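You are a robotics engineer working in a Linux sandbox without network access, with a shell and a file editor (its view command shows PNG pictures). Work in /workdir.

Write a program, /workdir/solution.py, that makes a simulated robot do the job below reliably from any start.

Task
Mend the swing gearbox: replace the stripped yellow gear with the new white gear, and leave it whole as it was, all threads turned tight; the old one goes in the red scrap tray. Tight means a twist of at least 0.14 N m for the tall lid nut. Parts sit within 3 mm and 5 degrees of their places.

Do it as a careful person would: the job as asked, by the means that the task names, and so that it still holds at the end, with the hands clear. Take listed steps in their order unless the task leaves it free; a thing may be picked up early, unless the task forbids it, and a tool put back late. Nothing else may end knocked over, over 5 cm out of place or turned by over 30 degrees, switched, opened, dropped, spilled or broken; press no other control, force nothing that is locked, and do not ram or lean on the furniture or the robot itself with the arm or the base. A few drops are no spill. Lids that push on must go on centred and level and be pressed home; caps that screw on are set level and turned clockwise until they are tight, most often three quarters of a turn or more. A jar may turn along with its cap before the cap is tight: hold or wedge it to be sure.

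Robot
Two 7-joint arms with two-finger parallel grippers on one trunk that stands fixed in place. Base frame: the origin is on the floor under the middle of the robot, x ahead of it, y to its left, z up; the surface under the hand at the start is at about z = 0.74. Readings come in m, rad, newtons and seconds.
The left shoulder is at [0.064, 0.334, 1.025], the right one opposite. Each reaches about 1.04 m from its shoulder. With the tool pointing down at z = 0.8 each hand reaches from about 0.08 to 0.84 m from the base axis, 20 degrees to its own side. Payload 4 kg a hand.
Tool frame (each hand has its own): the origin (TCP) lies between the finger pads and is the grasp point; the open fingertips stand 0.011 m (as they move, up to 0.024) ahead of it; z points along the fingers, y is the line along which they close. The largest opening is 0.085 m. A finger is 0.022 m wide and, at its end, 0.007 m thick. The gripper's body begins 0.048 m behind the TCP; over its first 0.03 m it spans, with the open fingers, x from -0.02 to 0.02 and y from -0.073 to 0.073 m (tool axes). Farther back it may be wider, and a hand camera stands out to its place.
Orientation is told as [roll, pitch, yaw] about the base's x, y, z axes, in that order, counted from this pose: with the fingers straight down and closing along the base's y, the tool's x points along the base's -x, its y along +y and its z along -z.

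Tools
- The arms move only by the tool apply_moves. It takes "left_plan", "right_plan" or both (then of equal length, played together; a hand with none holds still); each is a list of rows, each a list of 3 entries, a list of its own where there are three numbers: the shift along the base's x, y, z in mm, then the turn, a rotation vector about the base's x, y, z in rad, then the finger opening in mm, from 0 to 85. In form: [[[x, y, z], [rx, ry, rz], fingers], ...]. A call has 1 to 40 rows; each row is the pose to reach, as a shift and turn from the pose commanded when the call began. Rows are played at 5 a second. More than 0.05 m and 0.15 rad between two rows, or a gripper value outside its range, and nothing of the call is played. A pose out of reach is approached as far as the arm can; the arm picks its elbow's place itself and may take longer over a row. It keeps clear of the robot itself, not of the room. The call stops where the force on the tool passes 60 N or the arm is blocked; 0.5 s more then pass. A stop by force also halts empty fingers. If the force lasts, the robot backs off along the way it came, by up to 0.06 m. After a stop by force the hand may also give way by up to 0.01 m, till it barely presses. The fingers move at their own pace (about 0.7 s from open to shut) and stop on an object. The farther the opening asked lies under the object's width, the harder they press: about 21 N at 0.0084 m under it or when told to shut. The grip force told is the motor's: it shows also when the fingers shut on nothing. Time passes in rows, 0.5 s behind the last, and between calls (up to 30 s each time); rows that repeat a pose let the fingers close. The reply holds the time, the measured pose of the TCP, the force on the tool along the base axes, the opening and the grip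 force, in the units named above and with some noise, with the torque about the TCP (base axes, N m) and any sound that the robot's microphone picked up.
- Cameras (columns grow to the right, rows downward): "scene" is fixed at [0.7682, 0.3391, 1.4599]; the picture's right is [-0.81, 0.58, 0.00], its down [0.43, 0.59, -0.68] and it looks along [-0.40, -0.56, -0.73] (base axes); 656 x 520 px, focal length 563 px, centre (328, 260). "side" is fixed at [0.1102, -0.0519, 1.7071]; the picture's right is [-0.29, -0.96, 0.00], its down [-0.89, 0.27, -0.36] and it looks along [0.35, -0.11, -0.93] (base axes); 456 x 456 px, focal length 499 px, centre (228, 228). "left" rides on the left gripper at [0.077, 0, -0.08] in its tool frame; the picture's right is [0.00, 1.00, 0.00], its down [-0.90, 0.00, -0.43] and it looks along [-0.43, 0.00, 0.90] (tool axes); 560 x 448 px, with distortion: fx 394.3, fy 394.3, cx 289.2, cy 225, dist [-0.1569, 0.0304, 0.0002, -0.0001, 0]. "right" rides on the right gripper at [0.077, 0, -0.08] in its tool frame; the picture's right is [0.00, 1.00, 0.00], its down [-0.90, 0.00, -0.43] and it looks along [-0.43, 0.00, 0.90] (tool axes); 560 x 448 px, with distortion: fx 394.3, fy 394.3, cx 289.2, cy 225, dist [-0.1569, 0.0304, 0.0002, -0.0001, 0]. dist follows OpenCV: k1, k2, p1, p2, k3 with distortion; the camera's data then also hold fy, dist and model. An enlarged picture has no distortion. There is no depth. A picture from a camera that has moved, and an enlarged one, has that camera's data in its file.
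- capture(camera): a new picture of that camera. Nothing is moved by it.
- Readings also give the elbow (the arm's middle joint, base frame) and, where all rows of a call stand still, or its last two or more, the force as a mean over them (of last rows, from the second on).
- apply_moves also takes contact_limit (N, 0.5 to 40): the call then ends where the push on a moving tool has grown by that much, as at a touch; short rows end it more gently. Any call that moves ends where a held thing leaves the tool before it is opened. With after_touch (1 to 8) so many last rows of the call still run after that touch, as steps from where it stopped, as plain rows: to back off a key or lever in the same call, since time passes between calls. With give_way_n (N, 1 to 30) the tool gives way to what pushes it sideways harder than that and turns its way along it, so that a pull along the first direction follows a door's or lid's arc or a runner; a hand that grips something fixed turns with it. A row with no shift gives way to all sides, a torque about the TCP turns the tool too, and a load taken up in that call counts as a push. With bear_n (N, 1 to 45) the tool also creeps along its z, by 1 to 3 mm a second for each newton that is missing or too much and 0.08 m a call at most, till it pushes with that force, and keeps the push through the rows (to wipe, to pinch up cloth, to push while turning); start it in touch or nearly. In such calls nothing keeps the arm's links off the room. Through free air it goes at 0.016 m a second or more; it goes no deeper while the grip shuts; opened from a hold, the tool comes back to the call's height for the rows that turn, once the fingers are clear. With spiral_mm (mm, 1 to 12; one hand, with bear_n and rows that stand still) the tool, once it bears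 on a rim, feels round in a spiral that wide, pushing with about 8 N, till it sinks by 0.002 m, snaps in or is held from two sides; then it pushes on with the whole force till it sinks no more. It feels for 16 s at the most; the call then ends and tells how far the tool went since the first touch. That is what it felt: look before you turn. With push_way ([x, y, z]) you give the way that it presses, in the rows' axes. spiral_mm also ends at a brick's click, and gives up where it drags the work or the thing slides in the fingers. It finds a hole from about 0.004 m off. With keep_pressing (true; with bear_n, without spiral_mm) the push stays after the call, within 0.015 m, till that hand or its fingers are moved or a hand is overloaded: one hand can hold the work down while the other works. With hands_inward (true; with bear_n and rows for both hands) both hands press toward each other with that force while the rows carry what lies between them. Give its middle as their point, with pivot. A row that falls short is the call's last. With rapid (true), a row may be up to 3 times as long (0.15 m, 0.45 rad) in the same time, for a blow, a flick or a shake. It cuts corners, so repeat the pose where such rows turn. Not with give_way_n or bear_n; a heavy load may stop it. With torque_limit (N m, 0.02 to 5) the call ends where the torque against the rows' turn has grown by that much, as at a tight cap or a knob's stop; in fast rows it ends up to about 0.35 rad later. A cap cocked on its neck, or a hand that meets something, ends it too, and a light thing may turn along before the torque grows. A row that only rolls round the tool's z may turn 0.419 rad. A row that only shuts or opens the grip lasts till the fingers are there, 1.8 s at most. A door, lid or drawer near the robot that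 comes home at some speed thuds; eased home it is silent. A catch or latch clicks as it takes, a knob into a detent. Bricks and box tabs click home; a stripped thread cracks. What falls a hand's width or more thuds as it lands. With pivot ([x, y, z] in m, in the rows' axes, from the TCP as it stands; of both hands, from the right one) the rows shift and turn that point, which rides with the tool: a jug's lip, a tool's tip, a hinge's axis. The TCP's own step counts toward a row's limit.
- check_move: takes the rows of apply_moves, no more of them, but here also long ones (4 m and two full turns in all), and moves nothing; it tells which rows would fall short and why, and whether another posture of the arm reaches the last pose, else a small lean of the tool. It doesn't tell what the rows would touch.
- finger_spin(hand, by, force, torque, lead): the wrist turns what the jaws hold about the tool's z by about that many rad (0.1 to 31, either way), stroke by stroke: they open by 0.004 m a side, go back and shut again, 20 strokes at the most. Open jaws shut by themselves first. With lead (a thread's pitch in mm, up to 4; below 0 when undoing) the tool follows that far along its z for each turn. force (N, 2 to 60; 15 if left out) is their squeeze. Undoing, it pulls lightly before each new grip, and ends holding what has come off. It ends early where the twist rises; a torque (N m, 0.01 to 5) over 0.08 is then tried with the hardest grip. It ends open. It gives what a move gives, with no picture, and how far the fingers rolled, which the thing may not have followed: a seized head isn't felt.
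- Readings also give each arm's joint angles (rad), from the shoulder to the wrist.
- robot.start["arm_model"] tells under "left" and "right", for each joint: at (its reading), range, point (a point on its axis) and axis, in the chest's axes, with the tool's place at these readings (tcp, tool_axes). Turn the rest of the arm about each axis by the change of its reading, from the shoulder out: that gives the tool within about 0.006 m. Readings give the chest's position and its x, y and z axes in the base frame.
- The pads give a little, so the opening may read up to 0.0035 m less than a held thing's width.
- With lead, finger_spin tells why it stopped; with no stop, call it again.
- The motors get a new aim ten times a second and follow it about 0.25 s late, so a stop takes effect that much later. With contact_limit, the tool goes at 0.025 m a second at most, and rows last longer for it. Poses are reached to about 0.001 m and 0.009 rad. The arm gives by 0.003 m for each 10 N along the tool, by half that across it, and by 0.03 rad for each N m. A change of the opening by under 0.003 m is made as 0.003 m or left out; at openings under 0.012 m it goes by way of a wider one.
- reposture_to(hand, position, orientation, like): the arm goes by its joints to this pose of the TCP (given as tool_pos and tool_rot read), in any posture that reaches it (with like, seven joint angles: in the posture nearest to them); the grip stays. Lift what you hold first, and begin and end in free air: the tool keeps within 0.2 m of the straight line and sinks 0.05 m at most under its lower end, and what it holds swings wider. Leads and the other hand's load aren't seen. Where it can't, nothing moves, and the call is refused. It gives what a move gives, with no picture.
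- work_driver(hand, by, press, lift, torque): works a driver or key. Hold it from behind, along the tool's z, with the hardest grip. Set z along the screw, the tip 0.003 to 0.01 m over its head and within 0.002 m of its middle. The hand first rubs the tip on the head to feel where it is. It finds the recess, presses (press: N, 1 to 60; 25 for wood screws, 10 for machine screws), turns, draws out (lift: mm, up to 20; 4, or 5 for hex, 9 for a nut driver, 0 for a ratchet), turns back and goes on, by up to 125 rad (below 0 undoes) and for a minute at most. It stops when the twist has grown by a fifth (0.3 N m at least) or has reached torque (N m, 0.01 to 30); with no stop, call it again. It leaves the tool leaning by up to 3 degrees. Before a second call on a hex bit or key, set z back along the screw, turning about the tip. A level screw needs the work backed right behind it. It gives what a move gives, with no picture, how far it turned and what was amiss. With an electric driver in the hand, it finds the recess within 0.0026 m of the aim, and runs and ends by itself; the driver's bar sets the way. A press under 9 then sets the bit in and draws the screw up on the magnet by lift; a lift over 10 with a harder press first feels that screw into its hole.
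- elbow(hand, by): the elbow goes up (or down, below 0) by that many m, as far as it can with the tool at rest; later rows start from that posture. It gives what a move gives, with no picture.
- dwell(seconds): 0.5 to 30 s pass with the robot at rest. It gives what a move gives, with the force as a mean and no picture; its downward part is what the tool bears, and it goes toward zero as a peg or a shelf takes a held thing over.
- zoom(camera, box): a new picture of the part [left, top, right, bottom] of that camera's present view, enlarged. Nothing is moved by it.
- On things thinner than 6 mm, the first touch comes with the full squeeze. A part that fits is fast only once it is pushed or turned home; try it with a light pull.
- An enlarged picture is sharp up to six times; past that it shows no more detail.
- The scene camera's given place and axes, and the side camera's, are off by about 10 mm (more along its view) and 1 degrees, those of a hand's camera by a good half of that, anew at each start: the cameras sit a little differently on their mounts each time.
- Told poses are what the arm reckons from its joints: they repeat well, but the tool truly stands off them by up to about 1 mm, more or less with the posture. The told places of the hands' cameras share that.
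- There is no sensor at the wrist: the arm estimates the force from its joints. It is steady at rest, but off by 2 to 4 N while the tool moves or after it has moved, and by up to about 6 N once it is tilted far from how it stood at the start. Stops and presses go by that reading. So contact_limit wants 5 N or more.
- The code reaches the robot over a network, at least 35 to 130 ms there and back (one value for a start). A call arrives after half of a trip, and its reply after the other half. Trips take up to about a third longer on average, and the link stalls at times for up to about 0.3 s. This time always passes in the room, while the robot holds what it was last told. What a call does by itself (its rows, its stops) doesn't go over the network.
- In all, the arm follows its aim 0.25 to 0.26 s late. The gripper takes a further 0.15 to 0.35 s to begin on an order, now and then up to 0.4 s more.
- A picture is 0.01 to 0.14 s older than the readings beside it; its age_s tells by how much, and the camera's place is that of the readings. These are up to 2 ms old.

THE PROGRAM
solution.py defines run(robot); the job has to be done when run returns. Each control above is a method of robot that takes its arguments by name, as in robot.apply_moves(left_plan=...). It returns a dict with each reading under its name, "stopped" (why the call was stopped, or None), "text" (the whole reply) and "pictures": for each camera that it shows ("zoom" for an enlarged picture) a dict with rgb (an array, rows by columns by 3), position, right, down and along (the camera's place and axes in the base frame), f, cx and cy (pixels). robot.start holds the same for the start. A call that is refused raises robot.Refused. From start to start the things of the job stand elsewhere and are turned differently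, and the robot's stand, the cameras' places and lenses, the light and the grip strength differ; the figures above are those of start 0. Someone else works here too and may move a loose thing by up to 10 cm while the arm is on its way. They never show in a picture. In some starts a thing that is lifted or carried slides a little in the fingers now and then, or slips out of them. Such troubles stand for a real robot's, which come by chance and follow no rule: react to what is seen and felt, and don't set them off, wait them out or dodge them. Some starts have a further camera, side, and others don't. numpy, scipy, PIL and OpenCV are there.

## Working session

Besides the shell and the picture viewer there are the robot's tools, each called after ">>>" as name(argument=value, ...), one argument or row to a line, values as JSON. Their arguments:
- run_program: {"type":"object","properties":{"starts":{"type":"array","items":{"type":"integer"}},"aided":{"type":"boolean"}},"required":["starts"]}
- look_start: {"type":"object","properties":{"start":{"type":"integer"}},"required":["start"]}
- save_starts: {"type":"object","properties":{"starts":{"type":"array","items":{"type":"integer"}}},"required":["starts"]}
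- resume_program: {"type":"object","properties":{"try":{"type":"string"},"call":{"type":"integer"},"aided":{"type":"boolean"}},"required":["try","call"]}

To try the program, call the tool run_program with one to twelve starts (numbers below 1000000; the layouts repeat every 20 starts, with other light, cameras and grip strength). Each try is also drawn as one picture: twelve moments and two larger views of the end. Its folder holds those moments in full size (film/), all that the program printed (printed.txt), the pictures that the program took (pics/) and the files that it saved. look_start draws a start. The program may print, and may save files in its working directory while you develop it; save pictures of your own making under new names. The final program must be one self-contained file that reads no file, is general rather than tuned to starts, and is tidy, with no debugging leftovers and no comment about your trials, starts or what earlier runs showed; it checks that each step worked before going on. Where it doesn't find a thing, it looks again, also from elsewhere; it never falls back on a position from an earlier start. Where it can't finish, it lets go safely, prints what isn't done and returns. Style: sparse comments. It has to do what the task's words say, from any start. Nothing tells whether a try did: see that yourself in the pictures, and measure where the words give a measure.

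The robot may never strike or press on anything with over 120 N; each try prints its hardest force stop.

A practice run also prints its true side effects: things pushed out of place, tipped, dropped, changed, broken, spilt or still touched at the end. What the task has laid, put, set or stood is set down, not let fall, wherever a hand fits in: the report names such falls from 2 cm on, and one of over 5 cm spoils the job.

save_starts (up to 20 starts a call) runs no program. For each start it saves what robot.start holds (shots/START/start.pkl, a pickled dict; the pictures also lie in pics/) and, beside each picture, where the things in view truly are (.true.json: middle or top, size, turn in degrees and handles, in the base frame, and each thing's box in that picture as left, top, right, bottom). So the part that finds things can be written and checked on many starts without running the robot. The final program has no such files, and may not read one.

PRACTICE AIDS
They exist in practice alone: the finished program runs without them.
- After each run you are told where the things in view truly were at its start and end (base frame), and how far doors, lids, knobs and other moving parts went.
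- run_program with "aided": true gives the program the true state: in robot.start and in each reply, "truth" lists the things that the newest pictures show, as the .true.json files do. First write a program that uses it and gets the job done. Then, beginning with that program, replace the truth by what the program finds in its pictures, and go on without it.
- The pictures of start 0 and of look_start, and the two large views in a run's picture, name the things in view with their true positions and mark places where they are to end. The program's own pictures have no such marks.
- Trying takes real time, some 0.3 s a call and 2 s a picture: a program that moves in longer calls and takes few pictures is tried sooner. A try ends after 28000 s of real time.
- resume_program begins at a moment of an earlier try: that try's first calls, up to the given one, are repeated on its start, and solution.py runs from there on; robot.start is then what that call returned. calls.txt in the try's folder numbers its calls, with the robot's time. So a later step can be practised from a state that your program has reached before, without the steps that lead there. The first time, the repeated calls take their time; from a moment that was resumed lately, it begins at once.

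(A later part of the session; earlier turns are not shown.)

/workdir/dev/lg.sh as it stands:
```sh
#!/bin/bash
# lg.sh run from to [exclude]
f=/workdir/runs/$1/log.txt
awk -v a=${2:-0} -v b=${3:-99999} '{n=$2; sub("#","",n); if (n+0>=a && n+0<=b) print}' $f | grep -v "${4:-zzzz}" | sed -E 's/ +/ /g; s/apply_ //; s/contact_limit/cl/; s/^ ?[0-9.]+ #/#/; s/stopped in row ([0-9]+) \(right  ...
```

>>> run_program(
  starts=[60,61,62,63,64,65,66,67,68,69,70,71],
)

```text
start 60: the program ran to its end; ended at 895 s after 389 calls; force stops 0; side effects: none; picture: runs/035_start60/film.png
truly, at the start (base frame, m): new white gear middle [0.273, -0.125, 0.75], turned -86.0 degrees; gearbox lid middle [0.39, -0.157, 0.816], turned -90.0 degrees; tall lid nut middle [0.39, -0.108, 0.822], turned -90.0 degrees; tall lid nut middle [0.39, -0.206, 0.822], turned -90.0 degrees; blue swing knob middle [0.39, -0.15, 0.851], turned -90.0 degrees; scrap top [0.413, -0.335, 0.744], turned -109.0 degrees; gearbox parts board middle [0.355, 0.035, 0.75], turned -90.0 degrees; table fan motor middle [0.439, -0.147, 0.795], turned -90.0 degrees; gearbox leaflet middle [0.683, -0.016, 0.873], turned -89.0 degrees; red scrap tray middle [0.413, -0.335, 0.754], turned -109.0 degrees
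truly, at the end (base frame, m): new white gear middle [0.39, -0.151, 0.802], turned -89.0 degrees; gearbox lid middle [0.39, -0.158, 0.816], turned -90.0 degrees; tall lid nut middle [0.39, -0.108, 0.822], turned -5.0 degrees; tall lid nut middle [0.39, -0.206, 0.822], turned -6.0 degrees; blue swing knob middle [0.39, -0.15, 0.851], turned -90.0 degrees; stripped yellow gear middle [0.397, -0.329, 0.754], turned 8.0 degrees; scrap top [0.413, -0.335, 0.744], turned -109.0 degrees; table fan motor middle [0.439, -0.147, 0.795], turned -90.0 degrees; gearbox parts board middle [0.354, 0.035, 0.75], turned -90.0 degrees; red scrap tray middle [0.413, -0.335, 0.754], turned -109.0 degrees; gearbox leaflet middle [0.683, -0.016, 0.873], turned -89.0 degrees; red work shorts middle [0.437, 0.395, 0.767], its own corners (two of the hem, then the upper outer ends) [[0.48, 0.357, 0.741], [0.475, 0.484, 0.741], [0.477, 0.425, 0.753], [0.526, 0.395, 0.741]], the middle of its top edge [0.461, 0.536, 0.774], 24% lying open
The gearbox is mended and the old gear is in the tray.
t=895 elbow -0.34 calls 389

start 61: the program ran to its end; ended at 991 s after 417 calls; force stops 0; side effects: none; picture: runs/035_start61/film.png
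truly, at the start (base frame, m): new white gear middle [0.489, 0.003, 0.757], turned 14.0 degrees; gearbox lid middle [0.39, -0.157, 0.816], turned -90.0 degrees; tall lid nut middle [0.39, -0.108, 0.822], turned -90.0 degrees; tall lid nut middle [0.39, -0.206, 0.822], turned -90.0 degrees; blue swing knob middle [0.39, -0.15, 0.851], turned -90.0 degrees; scrap top [0.461, -0.374, 0.744], turned -56.0 degrees; gearbox parts board middle [0.445, 0.107, 0.75], turned -115.0 degrees; table fan motor middle [0.439, -0.147, 0.795], turned -90.0 degrees; gearbox leaflet middle [0.725, -0.2, 0.873], turned -90.0 degrees; red scrap tray middle [0.461, -0.374, 0.754], turned -56.0 degrees
truly, at the end (base frame, m): new white gear middle [0.39, -0.15, 0.802], turned -110.0 degrees; gearbox lid middle [0.39, -0.157, 0.816], turned -90.0 degrees; tall lid nut middle [0.39, -0.108, 0.822], turned -6.0 degrees; tall lid nut middle [0.39, -0.206, 0.822], turned -8.0 degrees; blue swing knob middle [0.39, -0.15, 0.851], turned -90.0 degrees; stripped yellow gear middle [0.478, -0.364, 0.754], turned 12.0 degrees; scrap top [0.461, -0.374, 0.744], turned -56.0 degrees; table fan motor middle [0.439, -0.147, 0.795], turned -90.0 degrees; gearbox parts board middle [0.445, 0.107, 0.75], turned -115.0 degrees; red scrap tray middle [0.461, -0.374, 0.754], turned -56.0 degrees; gearbox leaflet middle [0.725, -0.2, 0.873], turned -90.0 degrees; red work shorts middle [0.437, 0.395, 0.767], its own corners (two of the hem, then the upper outer ends) [[0.48, 0.357, 0.741], [0.475, 0.484, 0.741], [0.477, 0.425, 0.753], [0.526, 0.395, 0.741]], the middle of its top edge [0.461, 0.536, 0.774], 24% lying open
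The gearbox is mended and the old gear is in the tray.
t=991 elbow -0.37 calls 417

start 62: the program ran to its end; ended at 1021 s after 441 calls; force stops 0; side effects: none; picture: runs/035_start62/film.png
truly, at the start (base frame, m): new white gear middle [0.347, 0.011, 0.757], turned 45.0 degrees; gearbox lid middle [0.39, -0.157, 0.816], turned -90.0 degrees; tall lid nut middle [0.39, -0.108, 0.822], turned -90.0 degrees; tall lid nut middle [0.39, -0.206, 0.822], turned -90.0 degrees; blue swing knob middle [0.39, -0.15, 0.851], turned -90.0 degrees; scrap top [0.383, -0.32, 0.744], turned -96.0 degrees; gearbox leaflet middle [0.676, -0.033, 0.873], turned -89.0 degrees; table fan motor middle [0.439, -0.147, 0.795], turned -90.0 degrees; gearbox parts board middle [0.444, 0.065, 0.75], turned -80.0 degrees; red scrap tray middle [0.383, -0.32, 0.754], turned -96.0 degrees
truly, at the end (base frame, m): new white gear middle [0.39, -0.15, 0.802], turned -41.0 degrees; gearbox lid middle [0.389, -0.157, 0.817], turned -90.0 degrees; tall lid nut middle [0.39, -0.108, 0.822], turned -58.0 degrees; tall lid nut middle [0.39, -0.206, 0.822], turned -27.0 degrees; blue swing knob middle [0.39, -0.15, 0.851], turned -90.0 degrees; stripped yellow gear middle [0.341, -0.315, 0.754], turned 5.0 degrees; scrap top [0.383, -0.32, 0.744], turned -96.0 degrees; table fan motor middle [0.439, -0.147, 0.795], turned -90.0 degrees; red scrap tray middle [0.383, -0.32, 0.754], turned -96.0 degrees; gearbox parts board middle [0.444, 0.065, 0.75], turned -80.0 degrees; gearbox leaflet middle [0.676, -0.033, 0.873], turned -89.0 degrees; red work shorts middle [0.437, 0.395, 0.767], its own corners (two of the hem, then the upper outer ends) [[0.48, 0.357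, 0.741], [0.475, 0.484, 0.741], [0.478, 0.425, 0.753], [0.526, 0.395, 0.741]], the middle of its top edge [0.461, 0.536, 0.774], 24% lying open
The gearbox is mended and the old gear is in the tray.
t=1021 elbow -0.41 calls 441

start 63: the program ran to its end; ended at 1045 s after 477 calls; force stops 0; side effects: none; picture: runs/035_start63/film.png
truly, at the start (base frame, m): new white gear middle [0.332, 0.106, 0.758], turned 44.0 degrees; gearbox lid middle [0.39, -0.157, 0.816], turned -90.0 degrees; tall lid nut middle [0.39, -0.108, 0.822], turned -90.0 degrees; tall lid nut middle [0.39, -0.206, 0.822], turned -90.0 degrees; blue swing knob middle [0.39, -0.15, 0.851], turned -90.0 degrees; scrap top [0.344, -0.333, 0.744], turned -116.0 degrees; table fan motor middle [0.439, -0.147, 0.795], turned -90.0 degrees; gearbox parts board middle [0.422, 0.052, 0.75], turned -113.0 degrees; gearbox leaflet middle [0.718, -0.091, 0.873], turned -83.0 degrees; red scrap tray middle [0.344, -0.333, 0.754], turned -116.0 degrees
truly, at the end (base frame, m): new white gear middle [0.39, -0.15, 0.802], turned 10.0 degrees; gearbox lid middle [0.39, -0.157, 0.816], turned -90.0 degrees; tall lid nut middle [0.39, -0.108, 0.822], turned -75.0 degrees; tall lid nut middle [0.39, -0.206, 0.822], turned -75.0 degrees; blue swing knob middle [0.39, -0.15, 0.851], turned -70.0 degrees; stripped yellow gear middle [0.345, -0.331, 0.754], turned 18.0 degrees; scrap top [0.344, -0.333, 0.744], turned -116.0 degrees; table fan motor middle [0.439, -0.147, 0.795], turned -90.0 degrees; gearbox parts board middle [0.421, 0.052, 0.75], turned -113.0 degrees; red scrap tray middle [0.344, -0.333, 0.754], turned -116.0 degrees; gearbox leaflet middle [0.718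, -0.091, 0.873], turned -83.0 degrees; red work shorts middle [0.437, 0.395, 0.767], its own corners (two of the hem, then the upper outer ends) [[0.48, 0.357, 0.741], [0.475, 0.484, 0.741], [0.478, 0.425, 0.753], [0.526, 0.395, 0.741]], the middle of its top edge [0.461, 0.536, 0.774], 24% lying open
The gearbox is mended and the old gear is in the tray.
t=1044 elbow -0.39 calls 477

start 64: the program ran to its end; ended at 978 s after 428 calls; force stops 0; side effects: none; picture: runs/035_start64/film.png
truly, at the start (base frame, m): new white gear middle [0.251, 0.055, 0.757], turned 151.0 degrees; gearbox lid middle [0.39, -0.157, 0.816], turned -90.0 degrees; tall lid nut middle [0.39, -0.108, 0.822], turned -90.0 degrees; tall lid nut middle [0.39, -0.206, 0.822], turned -90.0 degrees; blue swing knob middle [0.39, -0.15, 0.851], turned -90.0 degrees; scrap top [0.348, -0.318, 0.744], turned -117.0 degrees; table fan motor middle [0.439, -0.147, 0.795], turned -90.0 degrees; gearbox parts board middle [0.36, 0.067, 0.75], turned -102.0 degrees; red scrap tray middle [0.348, -0.318, 0.754], turned -117.0 degrees; gearbox leaflet middle [0.71, -0.158, 0.873], turned -92.0 degrees
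truly, at the end (base frame, m): new white gear middle [0.39, -0.15, 0.802], turned 91.0 degrees; gearbox lid middle [0.391, -0.157, 0.816], turned -90.0 degrees; tall lid nut middle [0.39, -0.108, 0.822], turned -74.0 degrees; tall lid nut middle [0.39, -0.206, 0.822], turned -5.0 degrees; blue swing knob middle [0.39, -0.15, 0.851], turned -92.0 degrees; stripped yellow gear middle [0.35, -0.319, 0.754], turned 1.0 degrees; scrap top [0.348, -0.318, 0.744], turned -117.0 degrees; table fan motor middle [0.439, -0.147, 0.795], turned -90.0 degrees; red scrap tray middle [0.348, -0.318, 0.754], turned -117.0 degrees; gearbox parts board middle [0.36, 0.067, 0.75], turned -102.0 degrees; gearbox leaflet middle [0.71, -0.158, 0.873], turned -92.0 degrees; red work shorts middle [0.437, 0.395, 0.767], its own corners (two of the hem, then the upper outer ends) [[0.48, 0.357, 0.741], [0.475, 0.484, 0.741], [0.478, 0.425, 0.753], [0.526, 0.395, 0.741]], the middle of its top edge [0.461, 0.536, 0.774], 24% lying open
The gearbox is mended and the old gear is in the tray.
t=978 elbow -0.54 calls 428

start 65: the program ran to its end; ended at 1116 s after 492 calls; force stops 0; side effects: none; picture: runs/035_start65/film.png
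truly, at the start (base frame, m): new white gear middle [0.259, -0.259, 0.75], turned -43.0 degrees; gearbox lid middle [0.39, -0.257, 0.816], turned -90.0 degrees; tall lid nut middle [0.39, -0.208, 0.822], turned -90.0 degrees; tall lid nut middle [0.39, -0.306, 0.822], turned -90.0 degrees; blue swing knob middle [0.39, -0.25, 0.851], turned -90.0 degrees; scrap top [0.308, -0.426, 0.744], turned -70.0 degrees; gearbox parts board middle [0.355, -0.065, 0.75], turned -90.0 degrees; red scrap tray middle [0.308, -0.426, 0.754], turned -70.0 degrees; table fan motor middle [0.439, -0.247, 0.795], turned -90.0 degrees; gearbox leaflet middle [0.675, -0.164, 0.873], turned -89.0 degrees; red work shorts middle [0.437, 0.295, 0.767], its own corners (two of the hem, then the upper outer ends) [[0.48, 0.257, 0.741], [0.475, 0.384, 0.741], [0.477, 0.325, 0.753], [0.526, 0.295, 0.741]], the middle of its top edge [0.461, 0.436, 0.774], 24% lying open
truly, at the end (base frame, m): new white gear middle [0.39, -0.251, 0.802], turned -23.0 degrees; gearbox lid middle [0.39, -0.258, 0.816], turned -90.0 degrees; tall lid nut middle [0.39, -0.208, 0.822], turned -26.0 degrees; tall lid nut middle [0.39, -0.306, 0.822], turned 14.0 degrees; blue swing knob middle [0.39, -0.25, 0.851], turned -90.0 degrees; stripped yellow gear middle [0.325, -0.42, 0.754], turned 5.0 degrees; scrap top [0.308, -0.426, 0.744], turned -70.0 degrees; table fan motor middle [0.439, -0.247, 0.795], turned -90.0 degrees; gearbox parts board middle [0.355, -0.065, 0.75], turned -90.0 degrees; gearbox leaflet middle [0.675, -0.164, 0.873], turned -89.0 degrees; red scrap tray middle [0.308, -0.426, 0.754], turned -70.0 degrees; red work shorts middle [0.437, 0.295, 0.767], its own corners (two of the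 hem, then the upper outer ends) [[0.48, 0.257, 0.741], [0.475, 0.384, 0.741], [0.477, 0.325, 0.753], [0.526, 0.295, 0.741]], the middle of its top edge [0.461, 0.436, 0.774], 24% lying open
The gearbox is mended and the old gear is in the tray.
t=1116 elbow -0.41 calls 492

start 66: the program ran to its end; ended at 993 s after 421 calls; force stops 0; side effects: none; picture: runs/035_start66/film.png
truly, at the start (base frame, m): new white gear middle [0.296, 0.022, 0.762], turned -97.0 degrees; gearbox lid middle [0.39, -0.157, 0.816], turned -90.0 degrees; tall lid nut middle [0.39, -0.108, 0.822], turned -90.0 degrees; tall lid nut middle [0.39, -0.206, 0.822], turned -90.0 degrees; blue swing knob middle [0.39, -0.15, 0.851], turned -90.0 degrees; scrap top [0.301, -0.34, 0.744], turned -80.0 degrees; red scrap tray middle [0.301, -0.34, 0.754], turned -80.0 degrees; table fan motor middle [0.439, -0.147, 0.795], turned -90.0 degrees; gearbox parts board middle [0.333, 0.065, 0.75], turned -106.0 degrees; gearbox leaflet middle [0.741, -0.083, 0.873], turned -82.0 degrees
truly, at the end (base frame, m): new white gear middle [0.39, -0.15, 0.802], turned -106.0 degrees; gearbox lid middle [0.39, -0.158, 0.816], turned -90.0 degrees; tall lid nut middle [0.39, -0.108, 0.822], turned 3.0 degrees; tall lid nut middle [0.39, -0.206, 0.822], turned -68.0 degrees; blue swing knob middle [0.39, -0.15, 0.851], turned -90.0 degrees; stripped yellow gear middle [0.337, -0.334, 0.754], turned 4.0 degrees; scrap top [0.301, -0.34, 0.744], turned -80.0 degrees; table fan motor middle [0.439, -0.147, 0.795], turned -90.0 degrees; gearbox parts board middle [0.333, 0.065, 0.75], turned -106.0 degrees; red scrap tray middle [0.301, -0.34, 0.754], turned -80.0 degrees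; gearbox leaflet middle [0.741, -0.083, 0.873], turned -82.0 degrees; red work shorts middle [0.437, 0.395, 0.767], its own corners (two of the hem, then the upper outer ends) [[0.48, 0.357, 0.741], [0.475, 0.484, 0.741], [0.477, 0.425, 0.753], [0.526, 0.395, 0.741]], the middle of its top edge [0.461, 0.536, 0.774], 24% lying open
The gearbox is mended and the old gear is in the tray.
t=993 elbow -0.35 calls 421

start 67: the program ran to its end; ended at 955 s after 397 calls; force stops 0; side effects: none; picture: runs/035_start67/film.png
truly, at the start (base frame, m): new white gear middle [0.311, -0.121, 0.75], turned -99.0 degrees; gearbox lid middle [0.39, -0.157, 0.816], turned -90.0 degrees; tall lid nut middle [0.39, -0.108, 0.822], turned -90.0 degrees; tall lid nut middle [0.39, -0.206, 0.822], turned -90.0 degrees; blue swing knob middle [0.39, -0.15, 0.851], turned -90.0 degrees; scrap top [0.396, -0.326, 0.744], turned -127.0 degrees; gearbox parts board middle [0.355, 0.035, 0.75], turned -90.0 degrees; table fan motor middle [0.439, -0.147, 0.795], turned -90.0 degrees; red scrap tray middle [0.396, -0.326, 0.754], turned -127.0 degrees; gearbox leaflet middle [0.731, -0.103, 0.873], turned -92.0 degrees
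truly, at the end (base frame, m): new white gear middle [0.39, -0.15, 0.802], turned -139.0 degrees; gearbox lid middle [0.39, -0.157, 0.816], turned -90.0 degrees; tall lid nut middle [0.39, -0.108, 0.822], turned -74.0 degrees; tall lid nut middle [0.39, -0.206, 0.822], turned -68.0 degrees; blue swing knob middle [0.39, -0.15, 0.851], turned -89.0 degrees; stripped yellow gear middle [0.382, -0.314, 0.754], turned 6.0 degrees; scrap top [0.396, -0.326, 0.744], turned -127.0 degrees; table fan motor middle [0.439, -0.147, 0.795], turned -90.0 degrees; gearbox parts board middle [0.355, 0.035, 0.75], turned -90.0 degrees; red scrap tray middle [0.396, -0.326, 0.754], turned -127.0 degrees; gearbox leaflet middle [0.731, -0.103, 0.873], turned -92.0 degrees; red work shorts middle [0.437, 0.395, 0.767], its own corners (two of the hem, then the upper outer ends) [[0.48, 0.357, 0.741], [0.475, 0.484, 0.741], [0.478, 0.425, 0.753], [0.526, 0.395, 0.741]], the middle of its top edge [0.461, 0.536, 0.774], 24% lying open
The gearbox is mended and the old gear is in the tray.
t=955 elbow -0.54 calls 397

start 68: the program ran to its end; ended at 1092 s after 461 calls; force stops 0; side effects: none; picture: runs/035_start68/film.png
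truly, at the start (base frame, m): new white gear middle [0.565, 0.09, 0.762], turned -43.0 degrees; gearbox lid middle [0.39, -0.157, 0.816], turned -90.0 degrees; tall lid nut middle [0.39, -0.108, 0.822], turned -90.0 degrees; tall lid nut middle [0.39, -0.206, 0.822], turned -90.0 degrees; blue swing knob middle [0.39, -0.15, 0.851], turned -90.0 degrees; scrap top [0.439, -0.316, 0.744], turned -79.0 degrees; red scrap tray middle [0.439, -0.316, 0.754], turned -79.0 degrees; gearbox leaflet middle [0.723, -0.125, 0.873], turned -93.0 degrees; table fan motor middle [0.439, -0.147, 0.795], turned -90.0 degrees; gearbox parts board middle [0.464, 0.077, 0.75], turned -59.0 degrees
truly, at the end (base frame, m): new white gear middle [0.39, -0.15, 0.802], turned -40.0 degrees; gearbox lid middle [0.39, -0.157, 0.816], turned -90.0 degrees; tall lid nut middle [0.39, -0.108, 0.822], turned -86.0 degrees; tall lid nut middle [0.39, -0.206, 0.822], turned -88.0 degrees; blue swing knob middle [0.39, -0.15, 0.851], turned -90.0 degrees; stripped yellow gear middle [0.454, -0.312, 0.754], turned 113.0 degrees; scrap top [0.439, -0.316, 0.744], turned -79.0 degrees; table fan motor middle [0.439, -0.147, 0.795], turned -90.0 degrees; red scrap tray middle [0.439, -0.316, 0.754], turned -79.0 degrees; gearbox parts board middle [0.464, 0.077, 0.75], turned -59.0 degrees; gearbox leaflet middle [0.723, -0.125, 0.873], turned -93.0 degrees; red work shorts middle [0.437, 0.395, 0.767], its own corners (two of the hem, then the upper outer ends) [[0.48, 0.357, 0.741], [0.475, 0.484, 0.741], [0.478, 0.425, 0.753], [0.526, 0.395, 0.741]], the middle of its top edge [0.461, 0.536, 0.774], 24% lying open
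The gearbox is mended and the old gear is in the tray.
t=1092 elbow -0.35 calls 461

start 69: the program ran to its end; ended at 964 s after 420 calls; force stops 0; side effects: none; picture: runs/035_start69/film.png
truly, at the start (base frame, m): new white gear middle [0.355, 0.016, 0.762], turned -160.0 degrees; gearbox lid middle [0.39, -0.157, 0.816], turned -90.0 degrees; tall lid nut middle [0.39, -0.108, 0.822], turned -90.0 degrees; tall lid nut middle [0.39, -0.206, 0.822], turned -90.0 degrees; blue swing knob middle [0.39, -0.15, 0.851], turned -90.0 degrees; scrap top [0.427, -0.387, 0.744], turned -61.0 degrees; red scrap tray middle [0.427, -0.387, 0.754], turned -61.0 degrees; table fan motor middle [0.439, -0.147, 0.795], turned -90.0 degrees; gearbox parts board middle [0.348, 0.056, 0.75], turned -125.0 degrees; gearbox leaflet middle [0.683, -0.196, 0.873], turned -88.0 degrees
truly, at the end (base frame, m): new white gear middle [0.39, -0.15, 0.802], turned -157.0 degrees; gearbox lid middle [0.39, -0.157, 0.816], turned -90.0 degrees; tall lid nut middle [0.39, -0.108, 0.822], turned 15.0 degrees; tall lid nut middle [0.39, -0.206, 0.822], turned 4.0 degrees; blue swing knob middle [0.39, -0.15, 0.851], turned -90.0 degrees; stripped yellow gear middle [0.446, -0.378, 0.754], turned 7.0 degrees; scrap top [0.427, -0.387, 0.744], turned -61.0 degrees; table fan motor middle [0.439, -0.147, 0.795], turned -90.0 degrees; gearbox parts board middle [0.348, 0.056, 0.75], turned -125.0 degrees; gearbox leaflet middle [0.683, -0.196, 0.873], turned -88.0 degrees; red scrap tray middle [0.427, -0.387, 0.754], turned -61.0 degrees; red work shorts middle [0.437, 0.395, 0.767], its own corners (two of the hem, then the upper outer ends) [[0.48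, 0.357, 0.741], [0.475, 0.484, 0.741], [0.478, 0.425, 0.753], [0.526, 0.395, 0.741]], the middle of its top edge [0.461, 0.536, 0.774], 24% lying open
The gearbox is mended and the old gear is in the tray.
t=964 elbow -0.34 calls 420

start 70: the program ran to its end; ended at 1186 s after 519 calls; force stops 0; side effects: none; picture: runs/035_start70/film.png
truly, at the start (base frame, m): new white gear middle [0.281, 0.013, 0.762], turned -148.0 degrees; gearbox lid middle [0.39, -0.207, 0.816], turned -90.0 degrees; tall lid nut middle [0.39, -0.158, 0.822], turned -90.0 degrees; tall lid nut middle [0.39, -0.256, 0.822], turned -90.0 degrees; blue swing knob middle [0.39, -0.2, 0.851], turned -90.0 degrees; scrap top [0.359, -0.409, 0.744], turned -85.0 degrees; gearbox parts board middle [0.359, -0.015, 0.75], turned -106.0 degrees; red scrap tray middle [0.359, -0.409, 0.754], turned -85.0 degrees; table fan motor middle [0.439, -0.197, 0.795], turned -90.0 degrees; red work shorts middle [0.437, 0.345, 0.767], its own corners (two of the hem, then the upper outer ends) [[0.48, 0.307, 0.741], [0.475, 0.434, 0.741], [0.477, 0.375, 0.753], [0.526, 0.345, 0.741]], the middle of its top edge [0.461, 0.486, 0.774], 24% lying open
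truly, at the end (base frame, m): new white gear middle [0.39, -0.2, 0.802], turned -155.0 degrees; gearbox lid middle [0.39, -0.207, 0.816], turned -90.0 degrees; tall lid nut middle [0.39, -0.158, 0.822], turned 15.0 degrees; tall lid nut middle [0.39, -0.256, 0.822], turned 18.0 degrees; blue swing knob middle [0.39, -0.2, 0.851], turned -75.0 degrees; stripped yellow gear middle [0.395, -0.406, 0.754], turned -1.0 degrees; scrap top [0.359, -0.409, 0.744], turned -85.0 degrees; table fan motor middle [0.439, -0.197, 0.795], turned -90.0 degrees; gearbox parts board middle [0.359, -0.015, 0.75], turned -106.0 degrees; gearbox leaflet middle [0.728, -0.214, 0.873], turned -94.0 degrees; red scrap tray middle [0.359, -0.409, 0.754], turned -85.0 degrees; red work shorts middle [0.437, 0.345, 0.767], its own corners (two of the hem, then the upper outer ends) [[0.48, 0.307, 0.741], [0.475, 0.434, 0.741], [0.477, 0.375, 0.753], [0.526, 0.345, 0.741]], the middle of its top edge [0.461, 0.486, 0.774], 24% lying open
The gearbox is mended and the old gear is in the tray.
t=1186 elbow -0.38 calls 519

start 71: the program ran to its end; ended at 911 s after 392 calls; force stops 0; side effects: none; picture: runs/035_start71/film.png
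truly, at the start (base frame, m): new white gear middle [0.314, -0.069, 0.75], turned -126.0 degrees; gearbox lid middle [0.39, -0.157, 0.816], turned -90.0 degrees; tall lid nut middle [0.39, -0.108, 0.822], turned -90.0 degrees; tall lid nut middle [0.39, -0.206, 0.822], turned -90.0 degrees; blue swing knob middle [0.39, -0.15, 0.851], turned -90.0 degrees; scrap top [0.379, -0.375, 0.744], turned -113.0 degrees; gearbox leaflet middle [0.677, -0.14, 0.873], turned -79.0 degrees; table fan motor middle [0.439, -0.147, 0.795], turned -90.0 degrees; red scrap tray middle [0.379, -0.375, 0.754], turned -113.0 degrees; gearbox parts board middle [0.355, 0.035, 0.75], turned -90.0 degrees
truly, at the end (base frame, m): new white gear middle [0.389, -0.15, 0.802], turned -122.0 degrees; gearbox lid middle [0.39, -0.157, 0.816], turned -90.0 degrees; tall lid nut middle [0.389, -0.108, 0.822], turned -7.0 degrees; tall lid nut middle [0.389, -0.206, 0.822], turned -9.0 degrees; blue swing knob middle [0.389, -0.15, 0.851], turned -91.0 degrees; stripped yellow gear middle [0.364, -0.368, 0.754], turned 4.0 degrees; scrap top [0.379, -0.375, 0.744], turned -113.0 degrees; table fan motor middle [0.438, -0.147, 0.795], turned -90.0 degrees; gearbox parts board middle [0.354, 0.035, 0.75], turned -90.0 degrees; gearbox leaflet middle [0.677, -0.14, 0.873], turned -79.0 degrees; red scrap tray middle [0.379, -0.375, 0.754], turned -113.0 degrees; red work shorts middle [0.437, 0.395, 0.767], its own corners (two of the hem, then the upper outer ends) [[0.48, 0.357, 0.741], [0.475, 0.484, 0.741], [0.477, 0.425, 0.753], [0.526, 0.395, 0.741]], the middle of its top edge [0.461, 0.536, 0.774], 24% lying open
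The gearbox is mended and the old gear is in the tray.
t=911 elbow -0.34 calls 392
```

```bash
cd /workdir; python3 dev/dg.py 035
```

```text
035_start60 S.18 S.21 -.25 | S.18 S.21 -.25 |
    #236 slid[spring][ 0.  -0.1 -1.5]
035_start61 S.18 S.21 S.25 | S.18 S.21 S.25 |
    #40 grasp new gear proper False clr 0.9
035_start62 S.18 S.21 S.25 | S.18 S.21 S.25 |
    #40 check; #57 repost; #240 track tray NO; #285 slid[spring][ 0.  -0.2 -1.9]; #430 spiral[knob][-0.1, -0.7, 0.3]
035_start63 S.18 -.21 -.25 | S.18 -.21 -.25 |
    #40 check; #80 DROP[put knob]; #80 heard: thud stopped in row 10 ; #82 seek knob; #115 found  [381.96 18.23 752.01] r[-0.0, -0.0, 0.0]; #241 slid[lid][ 0.2 -0.3 -2.2]; #301 slid[new gear][ 0.3  0.1 -1.3]; #326 spiral[spring][-0.6, 1.2, -0.7]
035_start64 S.18 -.21 -.25 | S.18 S.21 -.25 |
    #40 check; #182 repost; #275 slid[spring][ 0.1  0.2 -2. ]
035_start65 S.18 S.21 S.25 | S.18 -.21 -.25 |
    #31 repost; #205 grasp new gear proper False clr 1.0; #213 lay_down new gear; #232 found  [ 434.28 -390.15 740.49] r[-0.0, -0.0, 0.182]; #271 spiral[spring][-0.4, -0.1, -37.8]; #286 DROP[put lid]; #288 seek lid; #302 repost; #311 found  [364.58 -59.96 752. ] r[0.001, 0.0, -0.06]; #330 spiral[lid][-0.4, -1.1, -0.6]; #345 DROP[put lid nut]; #347 seek lid nut; #365 found  [416.61 -22.87 752.54] r[-0.001, 0.001, -0.005]
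035_start66 S.18 S.21 S.25 | S.18 S.21 S.25 |
    
035_start67 S.18 S.21 -.25 | S.18 S.21 S.25 |
    #244 slid[spring][ 0.1  0.  -2. ]
035_start68 S.18 S.21 S.25 | S.18 S.21 S.25 |
    #40 grasp new gear proper True clr -0.3; #238 sight old gear NO; #238 put old gear NO; #242 sight old gear NO; #242 seek old gear; #254 found  [ 455.19 -310.83 744.28] r[-0.0, -0.0, 0.195]; #328 slid[lid][ 0.3  0.6 -4. ]
035_start69 S.18 S.21 -.25 | S.18 S.21 -.25 |
    #269 spiral[spring][0.0, -0.4, -0.5]
035_start70 S.18 S.21 -.25 | S.18 S.21 S.25 |
    #122 slid[lid nut][ 0.4  0.4 -2.6]; #179 DROP[take lid]; #181 seek lid; #203 found  [ 390.32 -213.46 798.07] r[-0.004, 0.007, -3.137]; #217 slid[lid][ 0.5  0.4 -5.9]; #237 slid[spring][ 0.1  0.2 -1.9]; #297 slid[spring][ 0.  -0.4 -2. ]; #322 spiral[lid][-1.0, 2.7, 0.0]; #323 lower lid NO; #332 spiral[lid][-1.0, 2.9, 0.0]; #333 lower lid NO; #342 spiral[lid][0.4, 3.2, 0.0]; #343 lower lid NO; #352 spiral[lid][-0.2, 3.1, 0.0]; #353 lower lid NO; #353 put lid NO; #353 lay_down lid; #360 seek lid; #372 found  [ 267.92 -149.2 740.58] r[0.0, -0.0, -2.196]
035_start71 S.18 S.21 S.25 | S.18 S.21 -.25 |
    #381 spiral[knob][-0.2, 0.7, 0.2]
```

View /workdir/runs/035_start70/film.png

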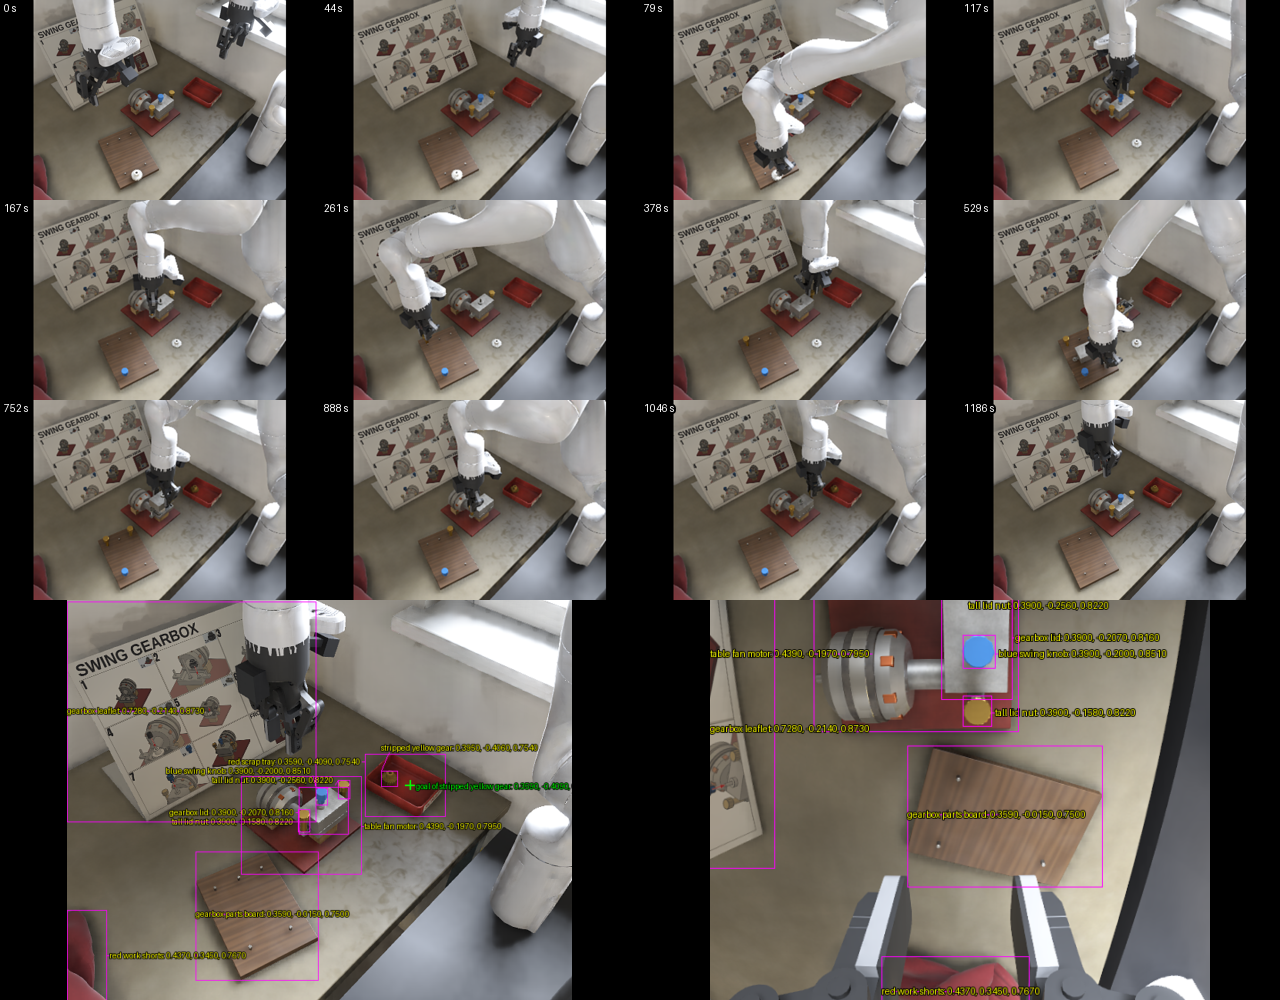

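```bash
cd /workdir; W=190 dev/lg.sh 035_start70 170 222 "look \|apply_"; echo; W=190 dev/lg.sh 035_start65 196 240 "look "
```

```text
#170 fit BOARD 0.73 moved [-0.05 -0.18 0.02]
#170 fit BOARD 0.74 moved [-0.03 -0.19 0.03]
#170 fit PEGS 0.53 moved [-0.03 0.09 0.01]
#170 -> track board True [359.72 -14.31 739.92] r[0.0, -0.001, -0.286]
#170 fit NUT 0.86 moved [-0.33 0.07 -0.6 ]
#170 fit NUT 0.82 moved [-0.33 0.02 -0.55]
#170 -> sight lid nut True local [61.66 -42.03 11.4 ] r[0.0, 0.001, 2.359]
#170 -> put lid nut True [407. -72.05 751.34] r[-0.0, 0.001, 2.073]
#170 take lid
#171 -> choose_grasp lid hand [390.35 -206.84 831.89] r[-0.001, 0.0, 1.561] w46 o58 proper True clr 3.0
#175 fit GEARBOX 0.63 moved [0.15 0.12 -0.03]
#175 fit GEARBOX 0.64 moved [0.18 0.12 -0.02]
#175 -> track gearbox True [390.64 -199.74 739.86] r[-0.0, -0.001, -0.007]
#175 fit LID 0.83 moved [-0.01 -0.05 0.17]
#175 fit LID 0.84 moved [-0.01 -0.04 0.17]
#175 -> sight lid True local [-0.01 -0.04 58.17] r[-0.0, -0.0, 0.002]
#175 grip lid
#181 seek lid
#190 fit LID 0.67 moved [-0.36 0.06 0.75]
#190 fit LID 0.67 moved [-0.36 0.07 -3.22]
#190 fit LID 0.61 moved [-0.33 0.26 -6.49]
#190 -> find_on_post lid 0.00 None
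#193 find_part 0.54 [390.28 -213.2 797.79] r[-0.0, 0.0, -3.138] 11.2s
#194 find_part 0.16 [445.36 -154.38 784.93] r[-3.139, 0.133, 1.653] 5.0s
#203 find_part 0.45 [390.21 -213.63 828.18] r[-0.657, -3.071, -2.712] 16.9s
#203 fit LID 0.55 moved [0.03 -0.27 0.28]
#203 fit LID 0.67 moved [-0.16 0.13 -0.05]
#203 fit LID 0.62 moved [0.23 -0.02 0.06]
#203 fit LID 0.54 moved [0.01 -0.18 0.02]
#203 -> find_loose lid 0.54 [390.32 -213.46 798.07] r[-0.004, 0.007, -3.137]
#203 -> seek lid None [390.32 -213.46 798.07] r[-0.004, 0.007, -3.137]
#203 take lid
#204 -> choose_grasp lid hand [390.04 -206.58 832.1 ] r[-0.007, -0.004, 1.575] w46 o60 proper True clr 2.4
#208 -> track room True [390.79 -199.9 739.98] r[0.0, 0.0, 0.0]
#208 fit LID 0.61 moved [0.17 0.17 -0.18]
#208 fit LID 0.62 moved [0.18 0.16 -0.18]
#208 -> sight lid True local [-0.3 -13.4 57.92] r[-0.003, 0.007, -3.139]
#208 grip lid
#212 -> grip lid True [390.5 -214.17 811.91] r[-0.001, 0.007, -3.139]
#212 -> take lid None [390.5 -214.17 811.91] r[-0.001, 0.007, -3.139]
#212 put lid
#217 sight_held lid was [-6.77 -0.27 -33.59] r[-0.001, 0.0, 1.575]
#217 fit LID 0.12 moved [0.2 0.18 0. ]
#217 fit LID 0.14 moved [0.19 0.26 0. ]
#217 fit LID 0.18 moved [-0.14 -0.12 -0.73]
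#217 fit LID 0.42 moved [0.2 -0.19 -0.83]
#217 fit LID 0.52 moved [0.22 -0.61 0.14]
#217 fit LID 0.18 moved [0.41 -0.22 0.7 ]
#217 fit LID 0.15 moved [0.11 -0.12 -0.19]
#217 fit LID 0.08 moved [0.16 -0.1 0.24]
#217 -> sight_held lid None local [-6.25 0.12 -39.45] r[-0.013, -0.002, 1.571]
#217 fit BOARD 0.69 moved [0.43 -0.25 0.02]
#217 fit BOARD 0.69 moved [0.44 -0.25 0.03]
#217 fit PEGS 0.50 moved [0.03 -0.06 0.05]
#217 -> track board True [360.18 -14.62 739.99] r[0.0, -0.001, -0.291]
#217 lower lid
#219 -> lower lid True [360.11 -14.67 751.67] r[0.005, -0.002, -0.291]

#196 25 {'cl': 10} [324.6 -421.1 791.2] [-0.004, -0.002, 3.054] F [-2.4 -0.4 1.1] Tz 0.09 w14.8 g27 sw95
#198 sight_held old gear was [0.2 0.32 -33.4 ] r[-0.0, -0.0, -1.57]
#198 fit GEAR 0.46 moved [-0.81 -0.09 -0.04]
#198 fit GEAR 0.45 moved [-0.73 -0.07 0.04]
#198 fit GEAR 0.22 moved [-0.01 -0.39 -0.35]
#198 fit GEAR 0.23 moved [-0.05 -0.35 0.07]
#198 fit GEAR 0.21 moved [-0.03 -0.32 -0.37]
#198 fit GEAR 0.17 moved [-0.02 -0.27 0.21]
#198 fit GEAR 0.17 moved [-0.05 -0.21 -0.62]
#198 fit GEAR 0.15 moved [-0.06 -0.26 0.51]
#198 -> sight_held old gear None local [1. 0.47 -33.44] r[0.002, 0.003, -1.568]
#198 fit TRAY 0.43 moved [0.12 -0.25 -0.01]
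#198 fit TRAY 0.42 moved [-0.23 -0.02 0. ]
#198 fit TRAY 0.57 moved [-0.41 -0.22 -0.04]
#198 fit TRAY 0.46 moved [-0.53 -0.25 -0.02]
#198 -> track tray True [307.32 -426.3 740. ] r[-0.0, 0.0, 0.345]
#198 lower old gear
#199 3 [325.5 -420.1 786. ] [-0.004, -0.002, 3.054] F [-0.7 0.4 0.5] Tz -0.02 w14.8 g27 sw95
#200 6 {'cl': 6} [325.6 -419.9 777.2] [-0.004, -0.002, 3.054] F [-1.7 1.1 1.5] Tz 0.0 w14.8 g27 sw92 STOP6 TOUCH
#200 -> lower old gear True [324.51 -420.15 743.76] r[0.004, -0.001, 1.486]
#201 2 [325.6 -419.8 777.2] [-0.004, -0.002, 3.054] F [-1.8 1.2 1.4] Tz 0.0 w19.6 g0 sw92
#202 5 [325.6 -420.1 802.2] [-0.004, -0.002, 3.054] F [-2.7 -0.9 -1.7] Tz -0.19 w19.6 g0 sw98
#204 fit TRAY 0.60 moved [-0.12 -0.18 -0.07]
#204 fit TRAY 0.61 moved [-0.1 -0.19 -0.08]
#204 -> track tray True [307.2 -426.48 739.93] r[-0.0, 0.0, 0.344]
#204 fit GEAR 0.56 moved [0.47 0.45 0.14]
#204 fit GEAR 0.56 moved [0.52 0.48 0.21]
#204 fit GEAR 0.44 moved [0.27 0.45 -0.01]
#204 fit GEAR 0.56 moved [0.48 0.44 0.12]
#204 fit GEAR 0.71 moved [0.26 0.49 -0.01]
#204 fit GEAR 0.71 moved [0.27 0.5 -0.01]
#204 fit GEAR 0.71 moved [0.26 0.5 -0.01]
#204 fit GEAR 0.71 moved [0.26 0.5 -0.02]
#204 -> sight old gear True local [18.42 0.38 3.99] r[0.001, -0.0, 1.263]
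#204 -> put old gear True [324.41 -419.91 743.92] r[0.001, -0.0, 1.607]
#204 take new gear
#205 -> choose_grasp new gear hand [258.83 -258.02 775.55] r[0.0, 0.3, 1.249] w15 o29 proper False clr 1.0
#206 18 [262.2 -248.8 899.7] [0.004, 0.305, 1.25] F [-1.9 -0.6 0.6] Tz 0.04 w40.9 g0 sw10
#207 20 {'cl': 10} [262.3 -248.6 808.8] [0.005, 0.306, 1.253] F [-1.3 0.8 1.2] Tz 0.16 w40.9 g0 sw22
#209 -> track room True [389.44 -250.14 740.06] r[0.0, 0.0, 0.0]
#209 fit GEAR 0.85 moved [-0.06 -0.08 -0.15]
#209 fit GEAR 0.85 moved [-0.06 -0.09 -0.14]
#209 fit GEAR 0.54 moved [-0.11 -0.18 0. ]
#209 fit GEAR 0.85 moved [-0.06 -0.09 -0.13]
#209 fit GEAR 0.64 moved [-0.09 -0.15 -0.04]
#209 fit GEAR 0.85 moved [-0.06 -0.09 -0.13]
#209 fit GEAR 0.64 moved [-0.11 -0.2 0.08]
#209 fit GEAR 0.63 moved [-0.11 -0.19 0.08]
#209 -> sight new gear True local [-131.06 -9.1 0.57] r[0.001, -0.0, 0.203]
#209 grip new gear
#210 2 [262.4 -248.5 809. ] [0.001, 0.295, 1.251] F [-2. 0.8 1.5] Tz 0.12 w28.9 g0 sw22
#211 9 {'cl': 7} [258.7 -258.4 775.5] [0.004, 0.297, 1.252] F [-0.8 0.5 0.9] Tz 0.09 w28.9 g0 sw30
#212 2 [258.6 -258.3 775.7] [0.004, 0.297, 1.252] F [-0.9 0.5 0.9] Tz 0.1 w14.1 g29 sw30
#213 4 {'cl': 14} [258.6 -258.3 789.3] [0.004, 0.297, 1.252] F [-1.4 -1.1 -1.4] Tz -0.2 w14.1 g29 sw27
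#213 -> grip new gear True [258.38 -259.24 754.24] r[0.001, -0.0, 0.203]
#213 -> take new gear None [258.38 -259.24 754.24] r[0.001, -0.0, 0.203]
#213 lay_down new gear
#215 10 [434.1 -389.2 910.1] [0.002, 0.302, 1.506] F [-4. 0.8 -2. ] Tz 0.11 w14.1 g29 sw47
#216 23 {'cl': 10} [434.9 -389.3 800.6] [0.002, 0.302, 1.506] F [-0.9 0.7 2. ] Tz 0.09 w14.1 g29 sw65
#217 4 {'cl': 7} [434.6 -389.2 787.5] [0.002, 0.302, 1.506] F [-2.2 0. 2.2] Tz 0.06 w14.1 g29 sw69
#218 8 {'cl': 6} [434.8 -389.3 775.7] [0.002, 0.302, 1.506] F [-1. 0.4 2. ] Tz 0.08 w14.1 g29 sw70 STOP8 TOUCH
#219 2 [434.9 -389.3 775.7] [0.002, 0.302, 1.506] F [-1.1 0.3 1.6] Tz 0.08 w29.3 g0 sw70
#220 6 [435.9 -375.9 818.9] [0.001, 0.3, 1.506] F [-2.7 -0.8 0.8] Tz -0.12 w29.3 g0 sw65
#220 -> lay_down new gear None [434.88 -390.45 740.65] r[-0.005, 0.0, 0.457]
#220 seek new gear
#221 9 [434.9 -385.3 1056.8] [0.0, 0.347, 1.574] F [-0.4 0.1 0.3] Tz 0.03 w29.3 g0 sw35
#223 find_part 0.87 [434.37 -389.74 738.93] r[0.0, -0.0, 0.182] 1.2s
#224 7 [434.2 -353.5 903.1] [0.0, 0.449, 1.576] F [-1.9 0.2 2.4] Tz 0.07 w29.3 g0 sw58
#227 6 [433.9 -400.8 907.5] [-0.002, 0.155, 1.571] F [-0.8 -0.5 0.4] Tz -0.17 w29.3 g0 sw39
#230 15 [469.2 -390. 903.5] [0.001, 0.0, 3.138] F [-2.3 1.2 1.9] Tz -0.05 w29.3 g0 sw60
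#232 find_part 0.85 [434.28 -390.15 740.49] r[-0.0, -0.0, 0.182] 2.3s
#232 fit GEAR 0.87 moved [-0.05 -0.45 1.56]
#232 fit GEAR 0.90 moved [-0.03 -0. -0.59]
#232 fit GEAR 0.82 moved [-0.03 0.3 -0.21]
#232 fit GEAR 0.76 moved [-0.05 -0.17 -0.25]
#232 -> find_loose new gear 0.85 [434.28 -390.15 740.49] r[-0.0, -0.0, 0.182]
#232 -> seek new gear None [434.28 -390.15 740.49] r[-0.0, -0.0, 0.182]
#232 take new gear
#233 -> choose_grasp new gear hand [434.27 -390.15 773.49] r[-0.0, 0.0, 1.491] w15 o29 proper True clr 1.5
#234 13 [434.2 -389.6 897.3] [-0.002, 0.002, 1.492] F [-0.8 -1.1 0.8] Tz 0.01 w41.2 g0 sw30
#235 21 {'cl': 10} [434.6 -389.8 798.4] [-0.002, 0.002, 1.494] F [-2.6 -1.7 1.5] Tz -0.04 w41.2 g0 sw32
#237 -> track room True [389.44 -250.14 740.06] r[0.0, 0.0, 0.0]
#237 fit GEAR 0.86 moved [-0.13 0.15 -0.02]
#237 fit GEAR 0.86 moved [-0.14 0.15 -0.03]
#237 fit GEAR 0.81 moved [-0.14 0.07 0.03]
#237 fit GEAR 0.86 moved [-0.14 0.14 -0.02]
#237 fit GEAR 0.82 moved [-0.15 0.07 0.03]
#237 fit GEAR 0.85 moved [-0.14 0.14 -0.03]
#237 fit GEAR 0.61 moved [-0.18 -0.05 0.1 ]
#237 fit GEAR 0.61 moved [-0.19 -0.03 0.08]
#237 -> sight new gear True local [44.71 -139.87 0.4 ] r[0.001, -0.001, 0.182]
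#237 grip new gear
#238 2 [434.7 -389.8 798.7] [-0.003, 0.002, 1.494] F [-2.7 -1.6 1.5] Tz -0.04 w29.3 g0 sw32
#239 7 {'cl': 7} [433.9 -390. 773.3] [-0.002, 0.002, 1.494] F [-3.8 -0.2 -0.5] Tz 0.03 w29.3 g0 sw31
#240 2 [434.6 -389.9 774. ] [0.003, -0.002, 1.494] F [-1.8 -0.4 0.5] Tz -0.03 w14.1 g28 sw31
```

```bash
cd /workdir; for d in runs/02[5-9]_* runs/03[0-35]_*; do grep -H -B3 "left the tool" $d/log.txt 2>/dev/null | grep "apply_" | sed -E 's/ +/ /g; s/runs.//; s/.log.txt//; s/F \[.*sw-?[0-9]+ q7 -?[0-9.]+//' | cut -c1-170; done
```

```text
025_start8: 279.0 #150 apply_ 30 [495.9 144. 929.8] [0.002, 0.0, 1.726] F [ 0.6 0.4 -3. ] Tz 0.1 w10.4 g0 ey-0.06 q7 -2.09 heard: thud stopped in row 30 (right hand): the
027_start49- 365.0 #147 apply_ 30 [373.8 -14.1 929.9] [-0.002, 0.003, 1.747] 
027_start49: 366.5 #148 apply_ 22 {'contact_limit': 10} [373.7 -13.7 903.1] [-0.002, 0.004, 1.749]  heard: thud stopped in row 6 (right hand): the held thing left the too
027_start49: 448.7 #206 apply_ 8 [317.7 -10.7 900.9] [0.003, 0.0, 2.102]  heard: thud stopped in row 6 (right hand): the held thing left the tool; the commanded pose is n
027_start50: 556.0 #246 apply_ 11 [ 384.4 -190.4 901. ] [-0.004, -0.005, 2.677]  heard: thud stopped in row 11 (right hand): the held thing left the tool; the commanded p
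027_start55: 242.9 #107 apply_ 32 [447.8 110.8 929.9] [-0.004, 0.007, 1.407]  heard: thud stopped in row 32 (right hand): the held thing left the tool; the commanded pose
030_start49: 327.5 #152 apply_ 30 [410.9 -17.4 927.6] [-0.001, -0.002, -2.749]  heard: thud stopped in row 18 (right hand): the held thing left the tool; the commanded po
030_start55- 444.2 #201 apply_ 6 [343.9 8.9 899.6] [0.0, 0.002, 1.534] 
030_start55: 447.1 #202 apply_ 22 {'contact_limit': 10} [344.1 9.2 842.2] [0.0, 0.0, 1.534]  stopped in row 13 (right hand): the held thing left the tool; the commanded p
035_start63: 130.1 #80 apply_ 11 [380.6 63.7 910.6] [0.007, 0.007, 1.941]  heard: thud stopped in row 10 (right hand): the held thing left the tool; the commanded pose is
035_start65: 615.9 #286 apply_ 8 [ 367.8 -138.3 909.1] [0.002, 0.0, 1.567]  stopped in row 5 (right hand): the held thing left the tool; the commanded pose is now the mea
035_start65: 730.4 #345 apply_ 14 [415.2 -36.3 928.3] [0.007, 0.002, 1.672]  stopped in row 4 (right hand): the held thing left the tool; the commanded pose is now the me
035_start70- 405.0 #176 apply_ 2 [ 390.6 -206.2 888.6] [-0.006, 0.002, 1.562] 
035_start70- 408.6 #177 apply_ 15 {'contact_limit': 7} [ 390.6 -206.6 831.9] [-0.004, 0.002, 1.562] 
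035_start70- 409.9 #178 apply_ 2 [ 390.6 -206.7 831.8] [-0.004, 0.002, 1.562] 
035_start70: 411.7 #179 apply_ 17 {'contact_limit': 14} [ 390.8 -206.6 859.3] [-0.006, 0.002, 1.562]  stopped in row 8 (right hand): the held thing left the tool; the com
```

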